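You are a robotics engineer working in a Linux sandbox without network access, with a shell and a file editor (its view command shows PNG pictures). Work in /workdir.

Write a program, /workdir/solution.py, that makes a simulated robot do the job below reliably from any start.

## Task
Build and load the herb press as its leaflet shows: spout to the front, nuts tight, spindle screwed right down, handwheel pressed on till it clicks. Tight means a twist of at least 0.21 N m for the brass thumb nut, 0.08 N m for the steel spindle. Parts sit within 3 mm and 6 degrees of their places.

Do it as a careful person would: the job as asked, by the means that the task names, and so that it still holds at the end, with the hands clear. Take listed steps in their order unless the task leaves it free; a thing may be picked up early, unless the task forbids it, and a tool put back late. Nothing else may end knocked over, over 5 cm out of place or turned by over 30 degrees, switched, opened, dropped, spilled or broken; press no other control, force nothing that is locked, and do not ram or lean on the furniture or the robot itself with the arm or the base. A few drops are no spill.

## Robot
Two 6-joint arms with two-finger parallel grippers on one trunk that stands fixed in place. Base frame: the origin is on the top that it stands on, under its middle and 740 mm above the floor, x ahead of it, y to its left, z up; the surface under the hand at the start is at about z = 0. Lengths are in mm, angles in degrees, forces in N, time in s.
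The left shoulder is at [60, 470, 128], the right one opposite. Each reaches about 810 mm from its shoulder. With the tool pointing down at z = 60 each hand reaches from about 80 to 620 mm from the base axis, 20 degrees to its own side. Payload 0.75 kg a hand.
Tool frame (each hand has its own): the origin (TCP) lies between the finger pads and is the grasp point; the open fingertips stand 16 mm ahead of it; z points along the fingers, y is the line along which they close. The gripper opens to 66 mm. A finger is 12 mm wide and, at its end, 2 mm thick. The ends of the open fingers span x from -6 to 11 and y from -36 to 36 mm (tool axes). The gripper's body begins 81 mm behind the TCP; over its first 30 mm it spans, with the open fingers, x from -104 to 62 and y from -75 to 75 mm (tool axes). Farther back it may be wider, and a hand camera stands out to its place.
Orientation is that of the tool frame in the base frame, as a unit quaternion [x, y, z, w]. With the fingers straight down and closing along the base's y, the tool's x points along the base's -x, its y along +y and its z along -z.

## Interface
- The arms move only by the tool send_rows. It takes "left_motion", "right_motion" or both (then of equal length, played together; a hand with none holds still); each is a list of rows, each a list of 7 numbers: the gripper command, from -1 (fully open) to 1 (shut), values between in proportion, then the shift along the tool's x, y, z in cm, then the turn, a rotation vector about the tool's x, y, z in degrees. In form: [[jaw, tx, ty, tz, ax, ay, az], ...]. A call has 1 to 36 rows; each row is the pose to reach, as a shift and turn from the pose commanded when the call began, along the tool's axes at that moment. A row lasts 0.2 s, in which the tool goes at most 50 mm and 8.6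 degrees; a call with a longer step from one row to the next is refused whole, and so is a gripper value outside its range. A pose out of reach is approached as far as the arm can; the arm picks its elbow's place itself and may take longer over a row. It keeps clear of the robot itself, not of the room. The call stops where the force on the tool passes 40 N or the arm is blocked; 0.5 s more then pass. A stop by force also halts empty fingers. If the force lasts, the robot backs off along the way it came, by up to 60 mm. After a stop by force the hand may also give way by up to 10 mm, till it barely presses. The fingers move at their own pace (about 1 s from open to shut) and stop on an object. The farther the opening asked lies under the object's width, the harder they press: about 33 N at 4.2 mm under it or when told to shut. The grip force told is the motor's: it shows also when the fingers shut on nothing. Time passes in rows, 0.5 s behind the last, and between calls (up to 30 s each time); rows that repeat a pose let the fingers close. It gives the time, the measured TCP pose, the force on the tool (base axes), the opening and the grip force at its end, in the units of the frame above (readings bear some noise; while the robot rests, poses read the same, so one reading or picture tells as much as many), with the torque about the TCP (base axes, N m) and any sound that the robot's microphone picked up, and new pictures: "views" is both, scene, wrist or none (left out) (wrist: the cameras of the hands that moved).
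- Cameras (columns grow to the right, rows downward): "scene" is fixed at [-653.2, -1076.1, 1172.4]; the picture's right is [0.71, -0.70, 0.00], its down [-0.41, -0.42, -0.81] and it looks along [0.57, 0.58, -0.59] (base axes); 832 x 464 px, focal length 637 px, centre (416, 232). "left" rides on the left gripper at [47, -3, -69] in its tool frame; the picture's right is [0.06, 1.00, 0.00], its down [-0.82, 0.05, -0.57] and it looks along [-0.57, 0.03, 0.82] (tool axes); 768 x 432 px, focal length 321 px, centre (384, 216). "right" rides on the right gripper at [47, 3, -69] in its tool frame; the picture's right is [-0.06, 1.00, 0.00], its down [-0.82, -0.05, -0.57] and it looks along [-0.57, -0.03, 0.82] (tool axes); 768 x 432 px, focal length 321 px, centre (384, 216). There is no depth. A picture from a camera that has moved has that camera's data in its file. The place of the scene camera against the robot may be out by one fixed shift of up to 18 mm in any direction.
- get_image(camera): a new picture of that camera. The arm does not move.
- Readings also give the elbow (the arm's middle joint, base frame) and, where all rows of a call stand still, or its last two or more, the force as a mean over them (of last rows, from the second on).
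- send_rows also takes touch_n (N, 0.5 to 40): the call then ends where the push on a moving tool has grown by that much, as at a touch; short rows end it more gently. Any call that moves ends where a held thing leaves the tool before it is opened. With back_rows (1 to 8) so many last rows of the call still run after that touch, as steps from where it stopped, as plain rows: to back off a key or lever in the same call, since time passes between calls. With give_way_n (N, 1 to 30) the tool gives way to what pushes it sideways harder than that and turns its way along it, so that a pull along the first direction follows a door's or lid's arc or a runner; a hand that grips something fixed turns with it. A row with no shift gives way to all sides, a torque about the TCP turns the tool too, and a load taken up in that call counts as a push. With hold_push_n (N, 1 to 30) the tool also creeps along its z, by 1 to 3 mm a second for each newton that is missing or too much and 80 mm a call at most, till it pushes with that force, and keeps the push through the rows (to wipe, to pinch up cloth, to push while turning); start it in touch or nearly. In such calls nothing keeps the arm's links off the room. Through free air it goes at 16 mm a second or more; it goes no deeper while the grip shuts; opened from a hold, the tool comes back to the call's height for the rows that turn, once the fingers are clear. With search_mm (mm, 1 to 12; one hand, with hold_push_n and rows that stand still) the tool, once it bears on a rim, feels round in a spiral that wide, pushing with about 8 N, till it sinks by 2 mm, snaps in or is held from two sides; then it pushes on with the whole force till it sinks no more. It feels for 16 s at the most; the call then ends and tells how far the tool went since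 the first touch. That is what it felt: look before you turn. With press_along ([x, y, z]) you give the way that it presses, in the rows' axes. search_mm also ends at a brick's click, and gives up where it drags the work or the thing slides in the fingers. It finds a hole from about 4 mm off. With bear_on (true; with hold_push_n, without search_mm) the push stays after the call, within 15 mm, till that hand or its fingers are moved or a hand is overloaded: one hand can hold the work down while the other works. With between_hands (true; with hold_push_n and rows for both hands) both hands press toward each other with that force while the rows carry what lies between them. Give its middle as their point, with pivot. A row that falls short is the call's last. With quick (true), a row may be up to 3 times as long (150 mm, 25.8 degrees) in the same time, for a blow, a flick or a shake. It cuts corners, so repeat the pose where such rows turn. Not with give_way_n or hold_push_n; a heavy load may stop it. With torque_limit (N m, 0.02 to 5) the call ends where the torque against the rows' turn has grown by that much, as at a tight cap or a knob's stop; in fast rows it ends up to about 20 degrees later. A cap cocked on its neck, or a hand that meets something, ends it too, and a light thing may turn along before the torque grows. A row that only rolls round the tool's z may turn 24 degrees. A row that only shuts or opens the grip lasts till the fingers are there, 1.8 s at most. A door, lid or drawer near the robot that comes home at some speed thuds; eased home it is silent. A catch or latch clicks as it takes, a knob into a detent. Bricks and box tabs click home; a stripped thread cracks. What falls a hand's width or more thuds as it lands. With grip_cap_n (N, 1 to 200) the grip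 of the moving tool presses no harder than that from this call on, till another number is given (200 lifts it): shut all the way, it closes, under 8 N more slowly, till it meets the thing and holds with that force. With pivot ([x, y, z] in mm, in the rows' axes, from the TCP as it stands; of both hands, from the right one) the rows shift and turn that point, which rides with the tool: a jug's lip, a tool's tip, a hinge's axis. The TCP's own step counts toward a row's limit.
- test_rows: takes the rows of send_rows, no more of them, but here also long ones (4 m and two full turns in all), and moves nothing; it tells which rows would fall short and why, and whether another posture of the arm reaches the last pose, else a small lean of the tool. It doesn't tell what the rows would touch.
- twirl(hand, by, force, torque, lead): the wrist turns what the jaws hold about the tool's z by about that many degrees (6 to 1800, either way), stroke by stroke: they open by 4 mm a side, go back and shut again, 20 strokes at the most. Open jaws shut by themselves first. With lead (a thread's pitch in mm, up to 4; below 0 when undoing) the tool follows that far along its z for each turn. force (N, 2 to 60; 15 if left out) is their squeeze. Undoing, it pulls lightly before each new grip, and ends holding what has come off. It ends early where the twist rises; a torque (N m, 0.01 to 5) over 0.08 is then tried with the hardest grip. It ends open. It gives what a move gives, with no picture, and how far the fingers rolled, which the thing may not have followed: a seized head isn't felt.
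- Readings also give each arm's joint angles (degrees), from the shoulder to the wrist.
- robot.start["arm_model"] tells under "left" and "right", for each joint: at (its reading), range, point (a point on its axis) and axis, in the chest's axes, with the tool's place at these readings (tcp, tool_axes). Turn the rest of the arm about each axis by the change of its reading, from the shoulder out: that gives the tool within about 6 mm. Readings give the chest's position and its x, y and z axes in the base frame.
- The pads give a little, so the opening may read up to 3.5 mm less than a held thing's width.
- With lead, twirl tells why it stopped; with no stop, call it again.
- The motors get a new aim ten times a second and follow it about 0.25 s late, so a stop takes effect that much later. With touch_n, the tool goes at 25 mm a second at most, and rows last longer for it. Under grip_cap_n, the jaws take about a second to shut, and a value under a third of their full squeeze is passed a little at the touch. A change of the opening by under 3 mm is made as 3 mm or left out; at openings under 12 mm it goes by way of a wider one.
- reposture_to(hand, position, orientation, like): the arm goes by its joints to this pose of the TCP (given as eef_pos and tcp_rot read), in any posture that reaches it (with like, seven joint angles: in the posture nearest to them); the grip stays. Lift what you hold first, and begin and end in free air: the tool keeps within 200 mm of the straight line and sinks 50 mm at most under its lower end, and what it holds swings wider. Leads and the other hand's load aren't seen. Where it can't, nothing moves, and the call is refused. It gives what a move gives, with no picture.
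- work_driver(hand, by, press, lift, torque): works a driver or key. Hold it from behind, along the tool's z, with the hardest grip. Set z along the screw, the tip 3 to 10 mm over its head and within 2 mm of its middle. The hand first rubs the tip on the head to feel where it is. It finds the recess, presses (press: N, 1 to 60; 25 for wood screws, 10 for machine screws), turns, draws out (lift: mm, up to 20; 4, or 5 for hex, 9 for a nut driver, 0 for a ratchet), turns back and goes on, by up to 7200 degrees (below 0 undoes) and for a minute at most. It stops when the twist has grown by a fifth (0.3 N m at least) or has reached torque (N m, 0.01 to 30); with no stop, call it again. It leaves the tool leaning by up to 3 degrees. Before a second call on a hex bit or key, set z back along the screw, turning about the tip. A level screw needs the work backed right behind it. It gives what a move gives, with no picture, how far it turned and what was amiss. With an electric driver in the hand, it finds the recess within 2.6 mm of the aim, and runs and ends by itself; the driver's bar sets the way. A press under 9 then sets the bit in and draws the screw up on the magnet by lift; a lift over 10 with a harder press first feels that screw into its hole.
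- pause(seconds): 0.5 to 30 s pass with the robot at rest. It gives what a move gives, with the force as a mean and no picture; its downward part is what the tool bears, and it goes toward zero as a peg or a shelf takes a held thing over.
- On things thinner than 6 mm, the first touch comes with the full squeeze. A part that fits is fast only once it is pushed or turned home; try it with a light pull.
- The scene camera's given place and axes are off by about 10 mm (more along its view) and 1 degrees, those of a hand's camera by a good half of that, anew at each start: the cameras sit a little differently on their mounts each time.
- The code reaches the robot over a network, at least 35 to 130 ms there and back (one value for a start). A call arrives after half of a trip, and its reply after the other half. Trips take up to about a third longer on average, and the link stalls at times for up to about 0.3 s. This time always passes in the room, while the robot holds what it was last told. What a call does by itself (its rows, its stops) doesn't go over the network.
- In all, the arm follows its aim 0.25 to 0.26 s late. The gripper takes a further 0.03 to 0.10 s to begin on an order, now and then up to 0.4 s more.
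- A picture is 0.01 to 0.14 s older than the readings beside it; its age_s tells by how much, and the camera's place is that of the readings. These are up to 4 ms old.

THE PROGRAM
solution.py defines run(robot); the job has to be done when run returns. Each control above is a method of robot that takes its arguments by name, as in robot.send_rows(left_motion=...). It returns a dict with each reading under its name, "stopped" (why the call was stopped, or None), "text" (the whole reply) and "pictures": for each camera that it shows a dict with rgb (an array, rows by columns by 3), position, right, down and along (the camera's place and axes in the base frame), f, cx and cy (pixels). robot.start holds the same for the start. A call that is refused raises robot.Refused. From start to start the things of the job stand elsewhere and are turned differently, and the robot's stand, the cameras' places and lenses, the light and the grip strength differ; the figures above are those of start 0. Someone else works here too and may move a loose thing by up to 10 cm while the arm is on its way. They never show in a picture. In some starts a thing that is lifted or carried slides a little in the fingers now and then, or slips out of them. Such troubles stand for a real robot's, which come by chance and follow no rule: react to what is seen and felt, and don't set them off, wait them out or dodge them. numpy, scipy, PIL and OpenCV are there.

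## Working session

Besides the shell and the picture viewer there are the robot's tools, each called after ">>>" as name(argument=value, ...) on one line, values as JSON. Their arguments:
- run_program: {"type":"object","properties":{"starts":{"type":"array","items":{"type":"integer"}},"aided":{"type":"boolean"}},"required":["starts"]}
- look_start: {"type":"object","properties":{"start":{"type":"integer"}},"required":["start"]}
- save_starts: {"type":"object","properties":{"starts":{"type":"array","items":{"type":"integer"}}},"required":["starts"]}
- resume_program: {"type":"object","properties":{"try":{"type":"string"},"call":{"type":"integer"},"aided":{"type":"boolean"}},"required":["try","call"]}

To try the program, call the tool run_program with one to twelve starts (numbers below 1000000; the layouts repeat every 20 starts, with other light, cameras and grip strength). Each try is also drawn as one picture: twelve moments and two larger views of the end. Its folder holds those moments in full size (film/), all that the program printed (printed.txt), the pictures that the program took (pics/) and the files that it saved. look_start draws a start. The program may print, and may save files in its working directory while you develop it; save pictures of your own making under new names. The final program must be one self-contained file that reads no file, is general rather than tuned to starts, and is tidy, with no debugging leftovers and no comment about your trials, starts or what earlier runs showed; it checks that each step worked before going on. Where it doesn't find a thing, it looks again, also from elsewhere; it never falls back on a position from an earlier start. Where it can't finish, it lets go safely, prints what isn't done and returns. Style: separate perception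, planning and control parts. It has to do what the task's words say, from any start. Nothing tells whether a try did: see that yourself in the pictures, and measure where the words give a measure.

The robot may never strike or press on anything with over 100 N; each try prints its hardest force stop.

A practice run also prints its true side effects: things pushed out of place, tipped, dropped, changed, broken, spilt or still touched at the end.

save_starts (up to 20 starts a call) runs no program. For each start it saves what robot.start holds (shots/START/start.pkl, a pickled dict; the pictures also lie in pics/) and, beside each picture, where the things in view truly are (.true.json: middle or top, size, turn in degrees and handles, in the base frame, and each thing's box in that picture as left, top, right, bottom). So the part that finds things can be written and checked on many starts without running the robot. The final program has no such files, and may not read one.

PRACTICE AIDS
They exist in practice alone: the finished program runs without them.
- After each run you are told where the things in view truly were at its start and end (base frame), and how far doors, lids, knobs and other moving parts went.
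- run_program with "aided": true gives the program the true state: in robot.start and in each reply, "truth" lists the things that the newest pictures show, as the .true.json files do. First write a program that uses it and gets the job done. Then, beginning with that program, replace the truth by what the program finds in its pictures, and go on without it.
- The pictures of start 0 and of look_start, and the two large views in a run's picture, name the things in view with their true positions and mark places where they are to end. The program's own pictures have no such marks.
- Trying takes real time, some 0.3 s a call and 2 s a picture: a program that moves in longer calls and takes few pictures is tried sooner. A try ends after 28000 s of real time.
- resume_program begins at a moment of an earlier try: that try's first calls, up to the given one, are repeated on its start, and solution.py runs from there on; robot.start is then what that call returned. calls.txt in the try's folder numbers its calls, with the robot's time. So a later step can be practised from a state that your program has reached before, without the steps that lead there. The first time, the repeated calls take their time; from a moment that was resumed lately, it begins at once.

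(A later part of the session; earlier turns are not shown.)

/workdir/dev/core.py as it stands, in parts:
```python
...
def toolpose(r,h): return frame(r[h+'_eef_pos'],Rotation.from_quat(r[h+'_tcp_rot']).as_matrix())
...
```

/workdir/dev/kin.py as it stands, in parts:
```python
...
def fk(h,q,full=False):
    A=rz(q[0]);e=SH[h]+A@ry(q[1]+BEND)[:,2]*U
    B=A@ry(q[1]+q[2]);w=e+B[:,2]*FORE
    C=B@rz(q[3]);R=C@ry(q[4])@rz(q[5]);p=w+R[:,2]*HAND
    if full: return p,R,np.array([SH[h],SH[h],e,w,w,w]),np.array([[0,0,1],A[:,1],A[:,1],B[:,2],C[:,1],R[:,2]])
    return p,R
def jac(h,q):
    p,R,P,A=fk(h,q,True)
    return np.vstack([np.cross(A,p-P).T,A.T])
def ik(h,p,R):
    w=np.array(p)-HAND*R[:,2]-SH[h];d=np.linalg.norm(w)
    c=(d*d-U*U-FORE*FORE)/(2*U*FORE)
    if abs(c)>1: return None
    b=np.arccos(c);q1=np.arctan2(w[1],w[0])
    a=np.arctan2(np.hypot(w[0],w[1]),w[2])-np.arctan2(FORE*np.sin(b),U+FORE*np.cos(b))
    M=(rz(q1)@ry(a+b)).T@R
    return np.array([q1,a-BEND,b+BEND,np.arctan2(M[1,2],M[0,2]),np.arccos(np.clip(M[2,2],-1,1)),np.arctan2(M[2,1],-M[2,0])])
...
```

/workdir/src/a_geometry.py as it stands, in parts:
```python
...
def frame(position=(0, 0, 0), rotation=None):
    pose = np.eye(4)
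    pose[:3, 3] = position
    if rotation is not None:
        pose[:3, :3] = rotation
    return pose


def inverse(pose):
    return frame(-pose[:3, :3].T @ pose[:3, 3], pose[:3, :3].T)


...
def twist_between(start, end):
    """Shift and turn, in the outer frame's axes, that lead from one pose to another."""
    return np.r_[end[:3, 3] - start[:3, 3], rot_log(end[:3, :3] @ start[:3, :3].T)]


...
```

```bash
cd /workdir && cat dev/basefit.py dev/basefit2.py dev/kfit.py dev/plot.py tab.py solution.py; python3 tab.py
```

```text
from core import *
from kin import ik,canon
FP=dict(xa=-2.2,xb=7.66,t0=1.85,xc=-20.9,yc=5.24,xd=17.8,t1=24.35)
def fingers(gap,p=FP):
    S=Shape((-1,-1,-1),1.0)
    for s in(-1,1):
        y=lambda d:s*(gap/2+d);zt=16
        S.solid(Hull([(p['xa'],y(0),zt),(p['xb'],y(0),zt),(p['xa'],y(p['t0']),zt),(p['xb'],y(p['t0']),zt),(p['xc'],y(p['yc']),-35),(p['xd'],y(p['yc']),-35),(p['xc'],y(p['t1']),-35),(p['xd'],y(p['t1']),-35)]))
        L=lambda a,b,t0,t1,n:S._add(np.array(a)+np.outer(np.linspace(t0,t1,n),np.subtract(b,a)),unit(np.subtract(b,a)),True)
        L((p['xa'],y(0),zt),(p['xc'],y(p['yc']),-35),.03,.97,45)
        L((p['xa'],y(0),zt),(p['xb'],y(0),zt),.15,.85,12)
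        L((p['xb'],y(p['t0']),zt),(p['xd'],y(p['t1']),-35),.03,.7,35)
    return S
M={}
for h in('left','right'):
    s=1 if h=='left' else -1
    al=unit([-.5735,s*.0345,.8185]);ri=unit([s*.06,.9982,0]);ri=unit(ri-al*(ri@al))
    M[h]=frame([47.1,-s*2.8,-68.1],np.array([ri,np.cross(al,ri),al]).T)
def mount(h,rs):
    X=[]
    for r in rs:
        v=View(r['pictures'][h],M[h]);f=fit_bodies(v,[Body(fingers(r[h+'_finger_gap']))],v.eye,spread(4,.4),width=9)
        X.append(twist_between(M[h],inverse(f.motion)@M[h]))
    return displaced(M[h],np.median(X,0)),np.std(X,0)
par=dict(hx=60.,hy=100.,top=12.,lx=11.,ly=122.,lz=3.,by=111.,br=4.5,bz=6.,rod=75.,rr=4.,rz=140.,pin=37.,pr=3.,pz=22.)
def build(p,arg=None):
    S=Shape((-1,0,1),2.5)
    S.slab((-p['hx'],p['hx']),(-p['hy'],p['hy']),(0,p['top']))
    for s in(-1,1):
        S.solid(block((-p['lx'],p['lx']),(s*p['hy'],s*p['ly']),(0,p['lz'])))
        for z in (0,p['lz']):
            S.line((-p['lx'],s*p['ly'],z),(p['lx'],s*p['ly'],z))
            for x in(-1,1):S.line((x*p['lx'],s*p['ly'],z),(x*p['lx'],s*(p['hy']+1),z))
    T=Shape(None,1.5)
    for s in(-1,1):
        T.ring(p['br'],p['bz'],(0,s*p['by']))
        T.drum(p['rr'],p['top'],p['rz'],at=(0,s*p['rod']),foot=False)
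        for x in(-1,1): T.drum(p['pr'],p['top'],p['pz'],at=(x*p['pin'],s*p['pin']))
    return [Body(S),Body(T)]
if __name__=='__main__':
    groups=[]
    for s in (0,4,7,15):
        L=pickle.load(open(f'runs/005_start{s}/log.pkl','rb'))
        for h in('left','right'):
            rs=[r for t,hh,p,R,r in L if t=='view' and hh==h]
            m,sd=mount(h,rs[:5]);print(s,h,twist_between(M[h],m)*[1,1,1,57,57,57],sd*[1,1,1,57,57,57])
            vs=[View(r['pictures'][h],toolpose(r,h)@m,[Body(fingers(66),toolpose(r,h))]) for r in rs]
            C=[]
            for v in vs:
                b=(v.rgb[...,2]-v.rgb[...,0]>30)&(v.rgb[...,2]>v.rgb[...,1]+15);lab,n=ndimage.label(b);k=np.argmax(np.bincount(lab.ravel())[1:])+1
                P=v.on_level(np.argwhere(lab==k)[::7,::-1],12);C.append((np.percentile(P,2,0)+np.percentile(P,98,0))/2)
            c=np.median(C,0);c[2]=0;print(c,np.std(C,0))
            for v,r in zip(vs,rs):
                B=frame(c)
                f=fit_bodies(v,[b.moved(B) for b in build(par)],v.eye,spread(8,2.5),width=9,tries=4)
                v.relocate(inverse(f.motion@B))
                groups.append(dict(views=[(v,None)],pose=frame(),pivot=v.eye,cov=spread(20,5),s=s,h=h,r=r,score=f.score,m=m,c=c))
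    print(np.round([G['score'] for G in groups],2))
    free=[k for k in par if k!='hy']
    for rep in range(3):
        calibrate_shape(build,par,free+['k1'],[G for G in groups[::2] if G['score']>.25],iters=4)
    for G in groups:
        v=G['views'][0][0];v.relocate(inverse(G['pose']));G['pose']=frame()
        f=fit_bodies(v,build(par),v.eye,spread(10,3),width=6);v.relocate(inverse(f.motion));G['score']=f.score;G['info']=f.information
    print(np.round([G['score'] for G in groups],2))
    pickle.dump([dict(s=G['s'],h=G['h'],r={k:v for k,v in G['r'].items() if k!='pictures'},cam=G['views'][0][0].pose,score=G['score'],info=G['info'],m=G['m'],c=G['c']) for G in groups],open('dev/camposes.pkl','wb'))
    grid([draw(groups[i]['views'][0][0],build(par),z=2,crop=(140,0,620,260)) for i in (3,52,80,130,150,180)],2)
from basefit import *
old=pickle.load(open('dev/camposes.pkl','rb'))
par=dict(hx=59.8,hy=98.3,top=12.,z0=0.,lx=12.4,ly=120.7,lz=3.,by=110.4,br=4.8,bz=6.4,rod=75.,rr=3.9,rz=146.,rt=3.3,pin=39.4,pr=3.3,pz=18.)
def build(p,arg=None):
    S=Shape((-1,0,1),2.5)
    S.slab((-p['hx'],p['hx']),(-p['hy'],p['hy']),(p['z0'],p['top']))
    for s in(-1,1):
        S.solid(block((-p['lx'],p['lx']),(s*p['hy'],s*p['ly']),(p['z0'],p['lz'])))
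        for z in (p['z0'],p['lz']):
            S.line((-p['lx'],s*p['ly'],z),(p['lx'],s*p['ly'],z))
            for x in(-1,1):S.line((x*p['lx'],s*p['ly'],z),(x*p['lx'],s*(p['hy']+1),z))
    T=Shape(None,1.5)
    for s in(-1,1):
        T.ring(p['br'],p['bz'],(0,s*p['by']))
        T.solid(Tube(p['rr'],p['top'],p['rz']-1,at=(0,s*p['rod']))).barrel(p['rr'],(0,s*p['rod'],13),(0,s*p['rod'],142)).ring(p['rt'],p['rz'],(0,s*p['rod']))
        for x in(-1,1):
            at=(x*p['pin'],s*p['pin']);T.solid(Tube(p['pr'],p['top'],p['pz'],at=at)).ring(p['pr'],p['top'],at).barrel(p['pr'],(*at,12),(*at,18))
    return [Body(S),Body(T)]
if __name__=='__main__':
    groups=[];i=0
    for s in (0,4,7,15):
        L=pickle.load(open(f'runs/005_start{s}/log.pkl','rb'))
        for t,h,p,R,r in L:
            if t!='view':continue
            o=old[i];i+=1;cam=o['cam'].copy();cam[:3,3]=cam[:3,3]*.983+[0,0,3.35]
            v=View(r['pictures'][h],cam,[Body(fingers(66),cam@inverse(o['m']))])
            groups.append(dict(o,views=[(v,None)],pose=frame(),pivot=v.eye,cov=spread(20,5)))
    L=pickle.load(open('runs/007_start4/log.pkl','rb'));extra=[]
    for t,h,p,R,r in L:
        if t=='gripper':
            T=toolpose(r,h);v=View(r['pictures'][h],T@old[48]['m'],[Body(fingers(66),T)]);B=frame(old[48]['c'])
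            f=fit_bodies(v,[b.moved(B) for b in build(par)],v.eye,spread(8,2.5),width=9,tries=4);v.relocate(inverse(f.motion@B));print(f.score)
            extra.append(dict(views=[(v,None)],pose=frame(),pivot=v.eye,cov=spread(20,5)))
    free=[k for k in par if k not in('rod','top')]
    for rep in range(2): calibrate_shape(build,par,free+['k1','f'],groups[::3]+extra,iters=4)
    for G in groups:
        v=G['views'][0][0];v.relocate(inverse(G['pose']));G['pose']=frame()
        f=fit_bodies(v,build(par),v.eye,spread(1,.3),width=2.5,tries=1) if 0 else refine(v,build(par),v.eye,spread(20,5),np.zeros(6),(),[1.6,1.1,.8,.8]);v.relocate(inverse(f.motion));G['score']=f.score;G['info']=f.information
    pickle.dump([dict(s=G['s'],h=G['h'],r=G['r'],cam=G['views'][0][0].pose,score=G['score'],info=G['info'],m=G['m'],c=G['c']) for G in groups],open('dev/camposes2.pkl','wb'))
    v=extra[0]['views'][0][0];v.relocate(inverse(extra[0]['pose']))
    grid([draw(v,build(par),z=4,crop=(290,0,530,220)),draw(groups[52]['views'][0][0],build(par),z=4,crop=(200,0,440,220))],2)
from core import *
from kin import ik,canon,fk,jac
D=pickle.load(open('dev/camposes2.pkl','rb'))
for s in(0,4,7,15):
  for h in('left','right'):
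    G=[g for g in D if g['s']==s and g['h']==h]
    c=np.mean([g['c'] for g in D if g['s']==s],0)
    E=[];Q=[]
    for g in G:
        T=toolpose(g['r'],h);Tt=frame(c)@g['cam']@inverse(g['m']);E.append(twist_between(T,Tt));Q.append(ik(h,T[:3,3],T[:3,:3]))
    E=np.array(E);k=np.array([1,1,1,57.3,57.3,57.3])
    print(s,h,'mean',E.mean(0)*k,'sd',E.std(0)*k)
    W=np.array([1,1,1,200,200,200])
    def feats(q,lvl):
        J=jac(h,q);p,R,P,A=fk(h,q,True)
        cols=[J[:,j] for j in range(6)]+[np.eye(6)[0],np.eye(6)[1],np.eye(6)[2]]
        if lvl>0:
            cols+=[np.r_[R[:,j],0,0,0] for j in range(3)]+[np.r_[0,0,0,R[:,j]] for j in range(2)]
        if lvl>1:
            for j in (1,2,3,4): cols.append(J[:,j]*np.cross(p-R[:,2]*100-P[j],[0,0,-1])@A[j] if 0 else J[:,j]*(np.cross(p-R[:,2]*100-P[j],[0,0,-1])@A[j])/300)
        if lvl>2:
            for j in range(6): cols.append(J[:,j]*(q[j]-np.mean(Q,0)[j]))
        return np.array(cols).T
    for lvl in range(4):
        A=np.vstack([feats(q,lvl)*W[:,None] for q in Q]);y=(E*W).ravel();sc=np.linalg.norm(A,axis=0)
        x=np.linalg.solve((A/sc).T@(A/sc)+1e-5*np.eye(len(sc)),(A/sc).T@y)/sc;res=(y-A@x).reshape(-1,6)/W
        print('   ',lvl,res.std(0)*k,np.degrees(x[:6]),x[6:12],np.degrees(x[12:]) if lvl==2 else '')
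import cv2,numpy as np
COL=[(200,0,0),(0,0,220),(0,150,0),(150,0,150),(0,150,200),(100,100,100)]
def panel(series,title='',W=320,H=230,line=False):
    im=np.full((H,W,3),255,'u1')
    X=np.concatenate([np.asarray(s[0],float) for s in series]);Y=np.concatenate([np.asarray(s[1],float) for s in series])
    x0,x1,y0,y1=X.min(),X.max()+1e-9,Y.min(),Y.max()+1e-9
    fx=lambda x:int(10+(x-x0)/(x1-x0)*(W-20));fy=lambda y:int(H-15-(y-y0)/(y1-y0)*(H-35))
    if x0<0<x1:cv2.line(im,(fx(0),0),(fx(0),H),(200,200,200))
    if y0<0<y1:cv2.line(im,(0,fy(0)),(W,fy(0)),(200,200,200))
    for k,(x,y) in enumerate(series):
        pts=[(fx(a),fy(b)) for a,b in zip(x,y)]
        for p in pts: cv2.circle(im,p,2,COL[k%6],-1)
        if line: cv2.polylines(im,[np.array(pts)],False,COL[k%6])
    cv2.putText(im,f'{title} y[{y0:.2f},{y1:.2f}]',(5,12),0,.42,0);cv2.putText(im,f'x[{x0:.1f},{x1:.1f}]',(5,H-3),0,.42,0)
    cv2.rectangle(im,(0,0),(W-1,H-1),0)
    return im
def grid(ims,n,path='pics/a.png'):
    ims=list(ims)
    while len(ims)%n: ims.append(np.zeros_like(ims[0]))
    cv2.imwrite(path,np.vstack([np.hstack(ims[i:i+n]) for i in range(0,len(ims),n)]))
import json,pickle,numpy as np
for s in range(20):
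    T={}
    for c in ['scene','left','right']:
        for t in json.load(open(f'shots/{s}/pics/000_{c}.true.json'))['things']:
            T[(t['name'],tuple(t['centre']))]=t
    d=pickle.load(open(f'shots/{s}/start.pkl','rb'))
    print('==',s,'cam',d['pictures']['scene']['position'],d['pictures']['scene']['f'],d['pictures']['left']['f'],d['pictures']['right']['f'],d['left_eef_pos'],d['right_eef_pos'],d['chest position'], d['arm_model']['left']['point'][1], d['arm_model']['right']['point'][1])
    print('   ','; '.join(f"{k[0].split()[-1]} {int(k[1][0])},{int(k[1][1])},{int(k[1][2])} y{int(t['yaw'])}" for k,t in sorted(T.items())))
import numpy as np, pickle
from scipy.spatial.transform import Rotation as Rot
def pose(r,h): return np.array(r[h+'_eef_pos'],float), Rot.from_quat(r[h+'_tcp_rot']).as_matrix()
DOWN=np.array([[-1,0,0],[0,1,0],[0,0,-1.]])
def ori(yaw=0,pitch=0,roll=0):
    return Rot.from_euler('z',yaw,degrees=True).as_matrix()@Rot.from_euler('y',-pitch,degrees=True).as_matrix()@Rot.from_euler('x',roll,degrees=True).as_matrix()@DOWN
class Arm:
    def __init__(s,robot,h):
        s.robot=robot; s.h=h; s.r=robot.start; s.p,s.R=pose(s.r,h); s.jaw=-1
    def rows(s,p,R,step=40,dang=8,hold=0):
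        d=s.R.T@(np.array(p,float)-s.p); rv=Rot.from_matrix(s.R.T@R).as_rotvec(degrees=True)
        n=int(max(1,np.ceil(np.linalg.norm(d)/step),np.ceil(np.linalg.norm(rv)/dang)))
        rows=[[s.jaw,*(d*k/n/10),*(rv*k/n)] for k in range(1,n+1)]
        return [[float(x) for x in r] for r in rows+[rows[-1]]*hold]
    def go(s,p,R=None,step=40,dang=8,hold=0,**kw):
        R=s.R if R is None else R
        s.r=s.robot.send_rows(**{s.h+'_motion':s.rows(p,R,step,dang,hold)},**kw)
        s.p=np.array(p,float); s.R=R
        q,Q=pose(s.r,s.h)
        if 0: print(s.h,'cmd',np.round(s.p,1),'err',np.round(q-s.p,1),'rot',np.round(Rot.from_matrix(Q@R.T).as_rotvec(degrees=True),1),'F',s.r[s.h+'_force'],s.r['stopped'],'t',s.r['clock'])
        return s.r
import numpy as np
from scipy.spatial.transform import Rotation as Rot
def rx(a): c,s=np.cos(a),np.sin(a); return np.array([[1,0,0],[0,c,-s],[0,s,c]])
def ry(a): c,s=np.cos(a),np.sin(a); return np.array([[c,0,s],[0,1,0],[-s,0,c]])
def rz(a): c,s=np.cos(a),np.sin(a); return np.array([[c,-s,0],[s,c,0],[0,0,1]])
SH={'left':np.array([60,470,128.]),'right':np.array([60,-470,128.])}
U=np.hypot(300,59.55);BEND=np.arctan2(59.55,300);FORE=300.;HAND=199.8
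LO=np.radians([-175,-104,2,-175,-105,-175]);HI=np.radians([175,70,178,175,126,175])
def canon(h,j):
    q=np.radians([j[0],j[1],j[3],j[4],j[5],j[6]])
    return q*([-1,1,1,-1,1,-1] if h=='left' else 1)
def fk(h,q,full=False):
    A=rz(q[0]);e=SH[h]+A@ry(q[1]+BEND)[:,2]*U
    B=A@ry(q[1]+q[2]);w=e+B[:,2]*FORE
    C=B@rz(q[3]);R=C@ry(q[4])@rz(q[5]);p=w+R[:,2]*HAND
    if full: return p,R,np.array([SH[h],SH[h],e,w,w,w]),np.array([[0,0,1],A[:,1],A[:,1],B[:,2],C[:,1],R[:,2]])
    return p,R
def jac(h,q):
    p,R,P,A=fk(h,q,True)
    return np.vstack([np.cross(A,p-P).T,A.T])
def ik(h,p,R):
    w=np.array(p)-HAND*R[:,2]-SH[h];d=np.linalg.norm(w)
    c=(d*d-U*U-FORE*FORE)/(2*U*FORE)
    if abs(c)>1: return None
    b=np.arccos(c);q1=np.arctan2(w[1],w[0])
    a=np.arctan2(np.hypot(w[0],w[1]),w[2])-np.arctan2(FORE*np.sin(b),U+FORE*np.cos(b))
    M=(rz(q1)@ry(a+b)).T@R
    return np.array([q1,a-BEND,b+BEND,np.arctan2(M[1,2],M[0,2]),np.arccos(np.clip(M[2,2],-1,1)),np.arctan2(M[2,1],-M[2,0])])
def ok(h,p,R,m=.06):
    q=ik(h,p,R)
    return q is not None and np.all(q>LO+m) and np.all(q<HI-m) and q[2]>BEND+.2 and abs(q[3])<1.5 and q[4]>.3
LOG=[]
def rec(tag,A,r):
    r=dict(r); LOG.append((tag,A.h,A.p.copy(),A.R.copy(),r))
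def run(robot):
    L=Arm(robot,'left'); R=Arm(robot,'right')
    T=robot.start['truth']
    R.go([300,-400,300],ori());L.go([280,250,250],ori())
    R.go([230,-40,210],ori(25))
    az=-65
    L.go([150,130,215],ori(az,55))
    for yaw in (25,70,115,160):
        r=R.go([230,-40,210],ori(yaw),hold=1); rec('subject',R,r)
        r=L.go(L.p,views='wrist'); rec('gripper',L,r)
    L.go([250,250,250],ori());R.go([230,-40,210],ori(25));R.go([300,-350,250],ori())
    def view(A,c,pitch,dist,daz,tag,top=0):
        az=np.degrees(np.arctan2(*(c-SH[A.h])[1::-1]))+daz
        Q=ori(az,pitch);a=np.radians(18)
        p=c-Q@np.array([-np.sin(a),0,np.cos(a)])*dist-Q@np.array([47,0,-69])
        up=np.array([p[0],p[1],max(p[2],190)])
        if not(ok(A.h,p,Q) and ok(A.h,up,Q)): print('skip',tag,pitch); return
        A.go(up,Q)
        if up[2]>p[2]: A.go(p,Q,step=25)
        r=A.go(p,Q,views='wrist'); rec(tag,A,r)
        if up[2]>p[2]: A.go(up,Q)
    for t in T:
        n=t['name'].split()[-1];c=np.array(t['centre'])
        if n in('pan','cylinder','ram') or(n=='bag' and c[1]<-300):
            view(R,c,-15,150+(30 if n=='cylinder' else 0),0,n);view(R,c,35,150,0,n)
    R.go([300,-400,250],ori())
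    for t in T:
        n=t['name'].split()[-1];c=np.array(t['centre'])
        if n in('sieve','divider','handwheel','spindle','crossbeam'):
            view(L,c,-15,140,0,n);view(L,c,35,150,0,n)
        if n=='nut' and c[1]>250: view(L,c-[5,0,0],0,140,0,n);view(L,c,25,150,0,n)
        if n=='pillar' and c[1]>230: view(L,c+[0,0,49],-15,130,0,n);view(L,c+[0,0,30],35,140,0,n)
    view(L,np.array([355,50,140]),0,125,0,'rod');view(L,np.array([355,50,140]),50,125,0,'rod')
    L.go([250,250,250],ori())
    pickle.dump(LOG,open('log.pkl','wb'))
== 0 cam [ -653.2 -1076.1  1172.4] 637.4 320.6 320.6 [272.4, 94.7, 275.5] [326.5, -133.3, 275.3] [0.1, -0.1, 128.0] [60.0, 470.0, 0.0] [60.0, -470.0, 0.0]
    pillar 483,273,59 y-92; pillar 485,330,59 y-92; crossbeam 406,-154,9 y-103; sieve 348,334,27 y-92; nut 419,289,18 y-92; nut 420,339,18 y-92; pan 142,-177,10 y-128; sprayer 280,-405,46 y-59; bag 474,65,10 y128; bag 475,-361,10 y-87; cylinder 261,-24,30 y30; handwheel 176,199,9 y58; ram 305,-103,15 y4; spindle 425,234,47 y-92; divider 346,254,25 y-92; board 409,287,20 y-92
== 1 cam [-568.1  899.6 1264.1] 637.4 320.6 320.6 [281.7, 61.6, 275.0] [296.3, -192.3, 276.4] [-0.1, 0.1, 127.9] [60.0, 470.0, 0.0] [60.0, -470.0, 0.0]
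    pillar 441,326,59 y-81; pillar 450,270,59 y-81; crossbeam 182,-58,9 y-10; sieve 306,306,27 y-81; nut 370,331,18 y69; nut 384,274,18 y-81; pan 245,-232,10 y-160; sprayer 280,-455,46 y-59; bag 368,-176,10 y-155; bag 397,-267,10 y109; cylinder 106,23,30 y-101; handwheel 183,135,9 y-26; ram 468,-10,15 y61; spindle 400,222,47 y-81; divider 318,227,25 y-81; board 374,270,20 y-81
== 2 cam [164.  761.2 620.6] 547.9 320.6 320.6 [275.4, 85.3, 275.4] [267.4, -107.6, 312.2] [0.1, 0.1, 128.1] [60.0, 470.0, 0.0] [60.0, -470.0, 0.0]
    pillar 466,324,59 y-89; pillar 467,267,59 y-89; crossbeam 186,44,9 y166; sieve 329,321,27 y-89; nut 401,330,18 y-89; nut 402,280,18 y-89; pan 250,-125,10 y26; sprayer 280,-405,46 y-59; bag 399,-289,10 y134; bag 467,-159,10 y-123; cylinder 463,43,30 y-40; handwheel 214,151,9 y165; ram 462,-59,15 y-113; spindle 411,226,47 y-89; divider 331,241,25 y-89; board 392,277,20 y-89
== 3 cam [-146.2 -370.8  927.8] 599.3 320.6 320.6 [332.7, 117.6, 274.9] [319.3, -150.9, 275.6] [-0.1, 0.1, 127.8] [60.0, 470.0, 0.0] [60.0, -470.0, 0.0]
    pillar 472,333,59 y-80; pillar 482,277,59 y-80; crossbeam 139,-79,9 y101; sieve 337,310,27 y-80; nut 407,329,18 y-80; nut 416,280,18 y-80; pan 461,59,10 y170; sprayer 280,-405,46 y-59; bag 221,-127,10 y-120; bag 469,-159,10 y-103; cylinder 299,-123,30 y78; handwheel 145,192,9 y-36; ram 531,-228,15 y-165; spindle 449,152,11 y135; divider 351,231,25 y-80; board 406,276,20 y-80
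== 4 cam [104.8 790.1 404.7] 637.4 320.6 320.6 [277.6, 79.2, 295.6] [284.3, -210.7, 321.0] [-0.2, -0.1, 128.1] [60.0, 470.0, 0.0] [60.0, -470.0, 0.0]
    pillar 486,195,59 y-91; pillar 487,252,59 y-91; crossbeam 156,-43,9 y-166; sieve 350,254,27 y-91; nut 421,210,18 y-91; nut 422,260,18 y-91; pan 245,-270,10 y-75; sprayer 280,-505,46 y-59; bag 437,-384,10 y149; bag 473,-22,10 y-35; cylinder 475,-244,30 y81; handwheel 229,175,9 y-65; ram 460,-170,15 y88; spindle 425,103,11 y-86; divider 348,174,25 y-91; board 411,208,20 y-91
== 5 cam [-403.   891.  1416.3] 637.4 320.6 320.6 [277.2, 79.5, 275.5] [308.2, -172.2, 306.7] [-0.1, 0.0, 128.2] [60.0, 470.0, 0.0] [60.0, -470.0, 0.0]
    pillar 461,243,59 y-96; pillar 467,300,59 y-96; crossbeam 182,73,9 y126; sieve 331,315,27 y-96; nut 398,264,18 y-96; nut 403,314,18 y-96; pan 199,-193,10 y-20; sprayer 280,-405,46 y-59; bag 408,-123,10 y23; bag 482,-35,10 y118; cylinder 342,-210,30 y-147; handwheel 197,285,9 y57; ram 472,-229,15 y-92; spindle 400,210,47 y-96; divider 322,236,25 y-96; board 388,263,20 y-96
== 6 cam [-384.6  834.2 1516.7] 637.4 320.6 320.6 [315.2, 160.1, 276.0] [273.2, -92.4, 275.3] [-0.1, 0.1, 128.1] [60.0, 470.0, 0.0] [60.0, -470.0, 0.0]
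    pillar 468,290,59 y-93; pillar 471,347,59 y-93; crossbeam 99,134,9 y-118; sieve 334,355,27 y-93; nut 404,308,18 y-93; nut 407,357,18 y-93; pan 251,-208,10 y-121; bag 378,-180,10 y-112; bag 541,-202,10 y-27; cylinder 330,-324,30 y-93; leaflet 640,111,133 y-90; handwheel 216,166,9 y114; ram 241,-75,15 y10; spindle 409,253,47 y-93; divider 330,275,25 y-93; board 394,306,20 y-93
== 7 cam [  84.2  255.3 1042.1] 530.3 320.6 320.6 [277.6, 78.8, 275.1] [304.0, -179.9, 317.1] [-0.1, 0.0, 127.9] [60.0, 470.0, 0.0] [60.0, -470.0, 0.0]
    pillar 460,276,59 y-88; pillar 462,219,59 y-88; crossbeam 167,-78,9 y142; sieve 323,272,27 y-88; nut 397,231,18 y-88; nut 414,283,18 y-145; pan 284,-278,10 y-105; bag 463,42,10 y150; bag 483,-365,10 y-111; cap 245,350,20 y-90; cylinder 432,-239,30 y-92; handwheel 119,101,9 y160; ram 549,-258,15 y149; spindle 407,177,47 y-88; divider 326,192,25 y-88; board 387,229,20 y-88
== 8 cam [-187.6 -562.4 1184.5] 637.4 320.6 320.6 [286.3, 207.3, 276.1] [277.8, -77.0, 274.9] [-0.0, 0.1, 128.1] [60.0, 470.0, 0.0] [60.0, -470.0, 0.0]
    pillar 435,318,59 y-90; pillar 435,375,59 y-90; crossbeam 141,209,9 y-165; sieve 298,375,27 y-90; nut 370,332,18 y-90; nut 370,382,18 y-90; pan 220,-142,10 y123; sprayer 280,-355,46 y-59; bag 227,58,10 y-94; bag 405,-138,10 y160; cylinder 110,103,30 y-93; handwheel 125,309,9 y64; ram 516,-169,15 y3; spindle 379,278,47 y-90; divider 299,295,25 y-90; board 360,330,20 y-90
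== 9 cam [-399.4  997.3 1342.8] 637.4 320.6 320.6 [267.0, 110.6, 311.5] [267.6, -107.9, 303.8] [0.1, 0.1, 127.9] [60.0, 470.0, 0.0] [60.0, -470.0, 0.0]
    pillar 431,317,59 y-77; pillar 444,262,59 y-77; crossbeam 116,2,9 y112; sieve 298,287,27 y-77; nut 361,324,18 y-68; nut 377,261,18 y-77; pan 251,-168,10 y88; sprayer 280,-405,46 y-59; bag 410,-263,10 y-80; bag 476,39,10 y80; cylinder 464,-146,30 y-18; handwheel 100,161,9 y-36; ram 380,-179,15 y-128; spindle 397,210,47 y-77; divider 315,209,25 y-77; board 368,257,20 y-77
== 10 cam [-202.3  839.6 1558.6] 637.4 320.6 320.6 [271.4, 99.4, 313.1] [300.2, -185.6, 276.6] [-0.0, -0.1, 128.1] [60.0, 470.0, 0.0] [60.0, -470.0, 0.0]
    pillar 476,285,59 y-94; pillar 480,341,59 y-94; crossbeam 225,-25,9 y-107; sieve 343,350,27 y-94; nut 412,303,18 y-94; nut 415,353,18 y-94; pan 459,-84,10 y-4; sprayer 230,-405,46 y34; sprayer 280,-405,46 y-59; bag 324,-271,10 y31; bag 359,-165,10 y-124; cylinder 232,-262,30 y130; handwheel 228,264,9 y-25; ram 597,-223,15 y165; spindle 444,187,11 y-104; divider 338,271,25 y-94
== 11 cam [  97.3  264.4 1041.9] 513.6 320.6 320.6 [331.9, 120.4, 274.9] [321.6, -145.2, 275.4] [0.0, -0.1, 128.0] [60.0, 470.0, 0.0] [60.0, -470.0, 0.0]
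    pillar 464,377,59 y-88; pillar 466,320,59 y-88; crossbeam 186,62,9 y-69; sieve 327,371,27 y-88; nut 399,382,18 y-88; nut 401,332,18 y-88; pan 225,-193,10 y175; sprayer 280,-405,46 y-59; bag 362,-328,10 y-53; bag 469,-71,10 y-167; cylinder 394,-164,30 y-42; handwheel 222,220,9 y133; ram 474,-214,15 y1; spindle 411,278,47 y-88; divider 330,292,25 y-88; board 391,329,20 y-88
== 12 cam [-245.9 -962.2  877.2] 637.4 320.6 320.6 [326.4, 133.4, 275.7] [325.2, -138.2, 275.6] [-0.1, -0.0, 128.2] [60.0, 470.0, 0.0] [60.0, -470.0, 0.0]
    pillar 434,366,59 y-71; pillar 453,312,59 y-71; crossbeam 153,-71,9 y154; sieve 305,323,27 y-71; nut 371,352,18 y-71; nut 387,305,18 y-71; pan 479,-254,10 y-165; sprayer 280,-405,46 y-59; bag 253,-201,10 y-83; bag 457,-27,10 y24; cylinder 232,85,30 y157; handwheel 99,191,9 y0; ram 347,-155,15 y5; spindle 412,256,47 y-71; divider 330,247,25 y-71; board 378,300,20 y-71
== 13 cam [ 55.7 831.6 692.6] 533.5 320.6 320.6 [330.8, 123.1, 275.4] [274.8, -88.7, 275.3] [-0.1, 0.3, 128.0] [60.0, 470.0, 0.0] [60.0, -470.0, 0.0]
    pillar 464,356,59 y-105; pillar 479,411,59 y-105; crossbeam 298,-6,9 y0; sieve 347,448,27 y-105; nut 418,435,18 y-105; nut 424,382,18 y161; pan 449,-179,10 y-88; sprayer 230,-305,46 y34; sprayer 280,-305,46 y-59; bag 246,-76,10 y-77; bag 477,-55,10 y124; cylinder 477,230,30 y124; handwheel 154,293,9 y-33; ram 593,-144,15 y105; spindle 384,274,11 y43; divider 326,371,25 y-105
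== 14 cam [-574.9  839.5 1351.6] 637.4 320.6 320.6 [324.5, 139.4, 275.4] [261.1, -123.2, 306.6] [-0.1, -0.1, 128.1] [60.0, 470.0, 0.0] [60.0, -470.0, 0.0]
    pillar 481,301,59 y-93; pillar 484,358,59 y-93; crossbeam 197,-18,9 y-132; sieve 347,364,27 y-93; nut 417,318,18 y-93; nut 420,368,18 y-93; pan 149,-259,10 y-77; sprayer 230,-405,46 y34; sprayer 280,-405,46 y-59; bag 454,-93,10 y-95; bag 476,27,10 y-39; cylinder 477,-176,30 y130; handwheel 165,196,9 y-158; ram 367,-115,15 y161; divider 343,284,25 y-93; board 407,316,20 y-93
== 15 cam [ -432.1 -1033.9  1314.5] 637.4 320.6 320.6 [396.6, 469.4, 297.4] [319.0, -316.4, 303.8] [-0.3, -0.2, 128.0] [60.0, 470.0, 0.0] [60.0, -470.0, 0.0]
    pillar 473,231,59 y-89; pillar 474,174,59 y-89; crossbeam 125,-114,9 y131; sieve 336,228,27 y-89; nut 407,237,18 y-89; nut 408,187,18 y-89; pan 266,-291,10 y-8; bag 460,-222,10 y53; bag 461,-132,10 y-180; cylinder 245,-83,30 y-166; handwheel 134,123,9 y156; ram 450,-314,15 y-2; spindle 418,133,47 y-89; divider 337,148,25 y-89; ball 395,430,19 y90; ball 470,430,19 y90
== 16 cam [-185.9 -618.4  533.2] 555.1 320.6 320.6 [323.2, 142.7, 275.5] [319.0, -150.8, 275.3] [-0.1, 0.0, 128.1] [60.0, 470.0, 0.0] [60.0, -470.0, 0.0]
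    pillar 439,336,59 y-81; pillar 448,279,59 y-81; crossbeam 180,43,9 y-104; sieve 303,313,27 y-81; nut 373,332,18 y-81; nut 382,283,18 y-81; pan 222,-222,10 y-67; sprayer 280,-405,46 y-59; bag 268,51,10 y-131; bag 647,-114,10 y-155; cylinder 456,22,30 y101; handwheel 167,186,9 y80; ram 393,-154,15 y75; spindle 398,231,47 y-81; divider 317,234,25 y-81; board 372,279,20 y-81
== 17 cam [-402.9 -702.6 1063.8] 637.4 320.6 320.6 [331.9, 253.9, 276.5] [300.5, -469.8, 324.7] [-0.1, -0.1, 128.0] [60.0, 470.0, 0.0] [60.0, -470.0, 0.0]
    pillar 432,448,59 y-80; pillar 442,392,59 y-80; crossbeam 145,138,9 y-9; sieve 297,423,27 y-80; nut 366,443,18 y-80; nut 375,394,18 y-80; pan 339,-120,10 y11; sprayer 230,-405,46 y96; sprayer 280,-405,46 y3; bag 444,23,10 y-137; bag 582,-168,10 y28; cylinder 291,6,30 y60; handwheel 170,305,9 y167; ram 192,-6,15 y-131; spindle 393,342,47 y-80; divider 311,344,25 y-80
== 18 cam [-39.5 816.1 659.2] 593.4 320.6 320.6 [317.8, 153.7, 275.5] [275.6, -85.2, 275.6] [0.0, 0.0, 128.1] [60.0, 470.0, 0.0] [60.0, -470.0, 0.0]
    pillar 462,312,59 y-94; pillar 466,368,59 y-94; crossbeam 135,93,9 y-173; sieve 330,378,27 y-94; nut 398,330,18 y-94; nut 402,380,18 y-94; pan 145,-35,10 y85; bag 429,-296,10 y-157; bag 611,-239,10 y11; cylinder 463,-196,30 y-129; leaflet 615,98,133 y-89; handwheel 195,226,9 y-65; ram 457,3,15 y77; spindle 403,276,47 y-94; divider 324,298,25 y-94; board 388,329,20 y-94
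== 19 cam [-59.9 616.7 878.4] 618.1 320.6 320.6 [396.5, 470.7, 293.0] [319.8, -269.1, 297.9] [-0.2, 0.1, 128.1] [60.0, 470.0, 0.0] [60.0, -470.0, 0.0]
    pillar 420,170,59 y-97; pillar 427,226,59 y-97; crossbeam 241,-76,9 y-98; sieve 291,243,27 y-97; nut 357,192,18 y-97; nut 363,241,18 y-97; pan 250,-328,10 y121; bag 410,-200,10 y80; bag 466,-27,10 y-23; cylinder 102,-76,30 y46; handwheel 138,109,9 y135; ram 492,-354,15 y101; spindle 359,137,47 y-97; divider 281,164,25 y-97; ball 395,430,19 y90; ball 470,430,19 y90
```

View /workdir/start0/pics/000_scene.png

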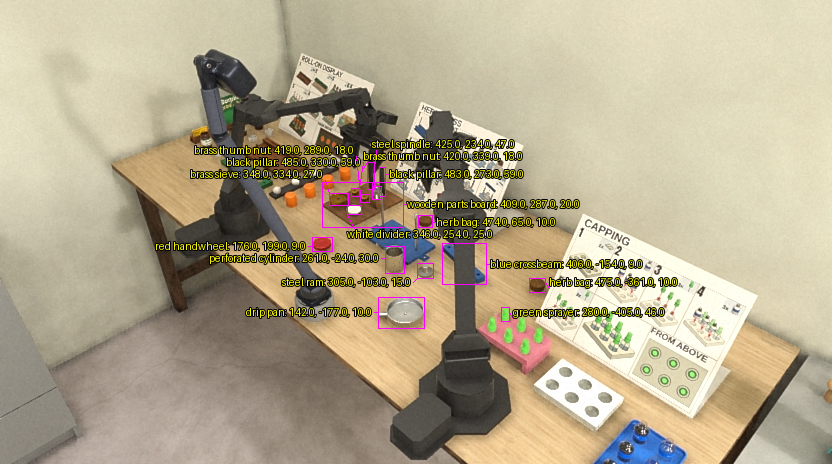

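```bash
cd /workdir && ls pics runs/002_start1 runs/002_start1/pics runs/003_start0 runs/003_start0/pics runs/007_start4 runs/007_start4/pics | head -120
```

```text
pics:
a.png
b.png
sheet_left_0.png
sheet_left_1.png
sheet_right_0.png
sheet_right_1.png
sheet_scene_0.png
sheet_scene_1.png

runs/002_start1:
pics

runs/002_start1/pics:
000_left.json
000_left.png
000_right.json
000_right.png
000_scene.json
000_scene.png

runs/003_start0:
calls.txt
film
film.png
pics
printed.txt
solution.py

runs/003_start0/pics:
000_left.json
000_left.png
000_right.json
000_right.png
000_scene.json
000_scene.png
002_left.json
002_left.png
003_left.json
003_left.png
005_left.json
005_left.png
006_left.json
006_left.png
007_left.json
007_left.png
008_left.json
008_left.png
011_left.json
011_left.png

runs/007_start4:
calls.txt
film
film.png
log.pkl
pics
printed.txt
solution.py

runs/007_start4/pics:
000_left.json
000_left.png
000_right.json
000_right.png
000_scene.json
000_scene.png
007_left.json
007_left.png
010_left.json
010_left.png
012_left.json
012_left.png
015_left.json
015_left.png
023_right.json
023_right.png
028_right.json
028_right.png
033_right.json
033_right.png
038_right.json
038_right.png
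043_right.json
043_right.png
048_right.json
048_right.png
054_left.json
054_left.png
059_left.json
059_left.png
064_left.json
064_left.png
069_left.json
069_left.png
074_left.json
074_left.png
079_left.json
079_left.png
084_left.json
084_left.png
088_left.json
088_left.png
093_left.json
093_left.png
098_left.json
098_left.png
103_left.json
103_left.png
```

```bash
cd /workdir && python3 -c "
import cv2,numpy as np
ims=[cv2.imread(f'runs/003_start0/pics/{n}_left.png') for n in ('002','003','005','006','007','008')]
cv2.imwrite('pics/a.png',np.vstack([np.hstack(ims[i:i+2]) for i in (0,2,4)]))
"
```

```text
(no output)
```

View /workdir/pics/a.png

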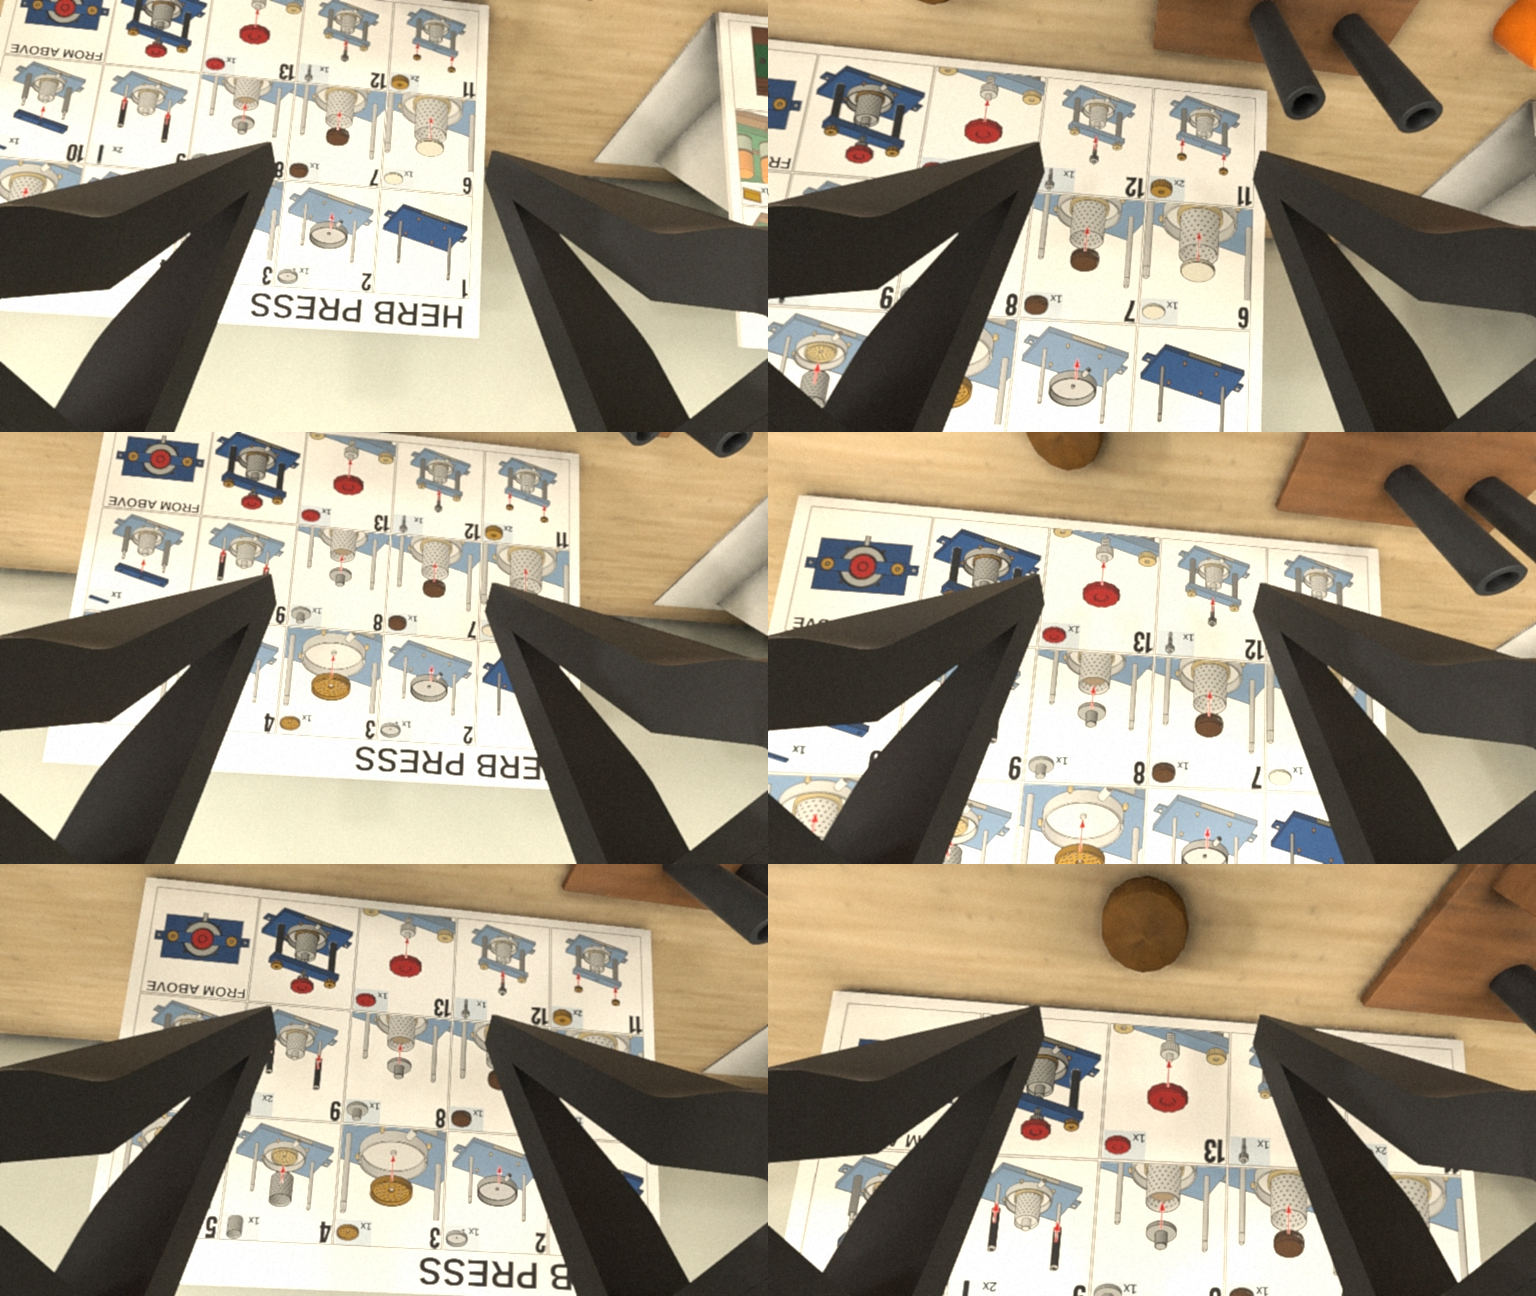

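```bash
cd /workdir && cat > dev/kfit2.py <<'E'
from core import *
from kin import ik,canon,fk,jac
D=pickle.load(open('dev/camposes2.pkl','rb'))
for s in(0,4,7,15):
  for h in('left','right'):
    G=[g for g in D if g['s']==s and g['h']==h]
    c=np.mean([g['c'] for g in D if g['s']==s],0)
    E=[];Q=[]
    for g in G:
        T=toolpose(g['r'],h);Tt=frame(c)@g['cam']@inverse(g['m']);E.append(twist_between(T,Tt));Q.append(ik(h,T[:3,3],T[:3,:3]))
    E=np.array(E);k=np.array([1,1,1,57.3,57.3,57.3])
    W=np.array([1,1,1,200,200,200])
    def feats(q,g):
        J=jac(h,q);p,R,P,A=fk(h,q,True)
        cols=[J[:,j] for j in range(6)]+[np.eye(6)[0],np.eye(6)[1],np.eye(6)[2]]
        cols+=[np.r_[R[:,j],0,0,0] for j in range(3)]+[np.r_[0,0,0,R[:,j]] for j in range(2)]
        cols+=[np.r_[g['cam'][:3,3],0,0,0]/100]
        for j in (1,2,3,4): cols.append(J[:,j]*(np.cross(p-R[:,2]*100-P[j],[0,0,-1])@A[j])/300)
        return np.array(cols).T
    A=np.vstack([feats(q,g)*W[:,None] for q,g in zip(Q,G)]);y=(E*W).ravel()
    sd=np.array([3*DEG]*6+[30]*3+[20]*3+[2*DEG]*2+[10]+[1*DEG]*4)
    C=np.linalg.inv(A.T@A/.5**2+np.diag(sd**-2.));x=C@A.T@y/.5**2;res=(y-A@x).reshape(-1,6)/W
    print(s,h,res.std(0)*k,'q',np.degrees(x[:6]),'base',c-x[6:9],'tool',x[9:12],'scale%',x[14].round(2),np.sqrt(C[14,14]).round(2),np.degrees(x[15:]))
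E
timeout 100 python3 dev/kfit2.py; cat dev/basepos.py; timeout 100 python3 dev/basepos.py
```

```text
0 left [0.45 0.38 0.36 0.12 0.12 0.09] q [ 0.2   0.31  0.39 -1.1   0.12 -1.76] base [348.41  48.26   1.26] tool [ 0.86 -0.01 -0.46] scale% 4.15 0.26 [-0.25 -0.37 -0.11 -0.07]
0 right [0.31 0.31 0.42 0.08 0.08 0.09] q [-0.35 -0.08 -0.45  0.91  0.54 -2.68] base [350.73  51.08   1.99] tool [ 0.72 -0.24  0.62] scale% 3.94 0.31 [ 0.1  -0.13  0.05  0.6 ]
4 left [0.53 0.35 0.56 0.08 0.14 0.05] q [-0.66  0.63 -0.07  1.73 -0.13  3.97] base [352.82 -49.68   0.93] tool [ 0.75 -0.    0.15] scale% 4.35 0.31 [-0.07 -0.76  0.13  0.88]
4 right [0.44 0.48 0.55 0.13 0.15 0.07] q [-0.56 -0.23  0.12  0.41  3.01  1.17] base [343.93 -52.42   4.94] tool [ 0.82 -0.26 -1.15] scale% 4.02 0.25 [ 0.04 -0.3  -0.04 -0.45]
7 left [0.54 0.42 0.64 0.11 0.15 0.08] q [-0.66 -0.29  0.25  3.01 -0.15 -2.37] base [354.58 -45.33   2.69] tool [ 0.47 -0.07  1.06] scale% 4.43 0.28 [ 0.22 -0.48  0.57  0.75]
7 right [0.66 0.82 0.39 0.15 0.16 0.1 ] q [-0.59  0.62 -0.67  1.9   0.4   2.54] base [351.28 -46.61   0.54] tool [ 0.34 -0.05  1.89] scale% 4.52 0.26 [-0.29  0.01 -0.24  0.65]
15 left [0.43 0.32 0.5  0.08 0.17 0.07] q [-1.04 -0.65  0.56  3.84 -0.95  1.28] base [353.59 -45.27  -0.17] tool [0.65 0.01 0.81] scale% 3.82 0.32 [ 0.45 -0.34  1.17  0.24]
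15 right [2.51 0.9  0.86 0.27 0.72 0.09] q [ 0.69  0.3  -0.1  -3.29 -0.43  2.61] base [353.5  -54.15   5.89] tool [-2.06  0.94  4.88] scale% 6.57 0.27 [-0.03 -0.28 -0.22  0.21]
import cv2,numpy as np,pickle,json
tiles=[]
for s in range(20):
    d=pickle.load(open(f'shots/{s}/start.pkl','rb'))
    p=d['pictures']['scene']
    X,Y=np.meshgrid(np.arange(700,0,-2.),np.arange(560,-560,-2.),indexing='ij')
    P=np.stack([X,Y,np.full_like(X,10)],-1)-p['position']
    z=P@p['along'];u=p['cx']+p['f']*(P@p['right'])/z;v=p['cy']+p['f']*(P@p['down'])/z
    im=cv2.remap(p['rgb'][:,:,::-1],u.astype('f4'),v.astype('f4'),cv2.INTER_LINEAR)
    for sy in(470,-470):
        for r in (564,606): cv2.circle(im,(int((560-sy)/2),int((700-60)/2)),r//2,(0,255,255),1)
    cv2.putText(im,str(s),(5,30),0,1,(0,0,255),2)
    tiles.append(im[:,40:-40])
cv2.imwrite('pics/a.png',np.vstack([np.hstack(tiles[i*4:i*4+4]) for i in range(5)]))
```

```bash
cd /workdir && python3 -c "
import cv2,numpy as np
ims=[cv2.imread(f'runs/007_start4/pics/{n}_left.png') for n in ('007','010','012','015')]
ims=[cv2.resize(i[0:432,190:580],None,fx=2,fy=2,interpolation=cv2.INTER_CUBIC)[::-1,::-1] for i in ims]
cv2.imwrite('pics/a.png',np.vstack([np.hstack(ims[i:i+2]) for i in (0,2)]))
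import pickle
L=pickle.load(open('runs/007_start4/log.pkl','rb'));print(L[0][4]['text'])
"
```

```text
clock: 9.0
left_eef_pos: [184.0, 161.2, 223.8]
left_tcp_rot: [0.36, 0.864, -0.186, 0.299]
left_force: [0.8, -2.4, 0.7]
left_mean force: [0.35, -1.78, 0.85]
left_moment: [0.09, 0.04, 0.01]
left_finger_gap: 66.0
left_grip_force: 0.0
left_joint angles: [76.7, -28.2, 0.0, 127.1, -20.9, 44.0, 41.6]
left_elbow: [38.9, 557.1, 421.0]
right_eef_pos: [227.6, -42.5, 208.1]
right_tcp_rot: [-0.218, 0.976, -0.002, 0.003]
right_force: [-1.1, -2.9, -1.3]
right_mean force: [-1.12, -2.65, -1.46]
right_moment: [0.11, -0.02, 0.03]
right_finger_gap: 66.0
right_grip_force: 0.0
right_joint angles: [68.8, 20.2, 0.0, 66.1, -0.3, 93.6, 43.5]
right_elbow: [117.9, -320.9, 389.1]
right joints allow a turn about the tool's z of: [130.0, -210.0]
chest position: [-0.2, -0.1, 128.1]
chest axes: [[1.0, 0.0, 0.0], [0.0, 1.0, 0.0], [0.0, 0.0, 1.0]]
```

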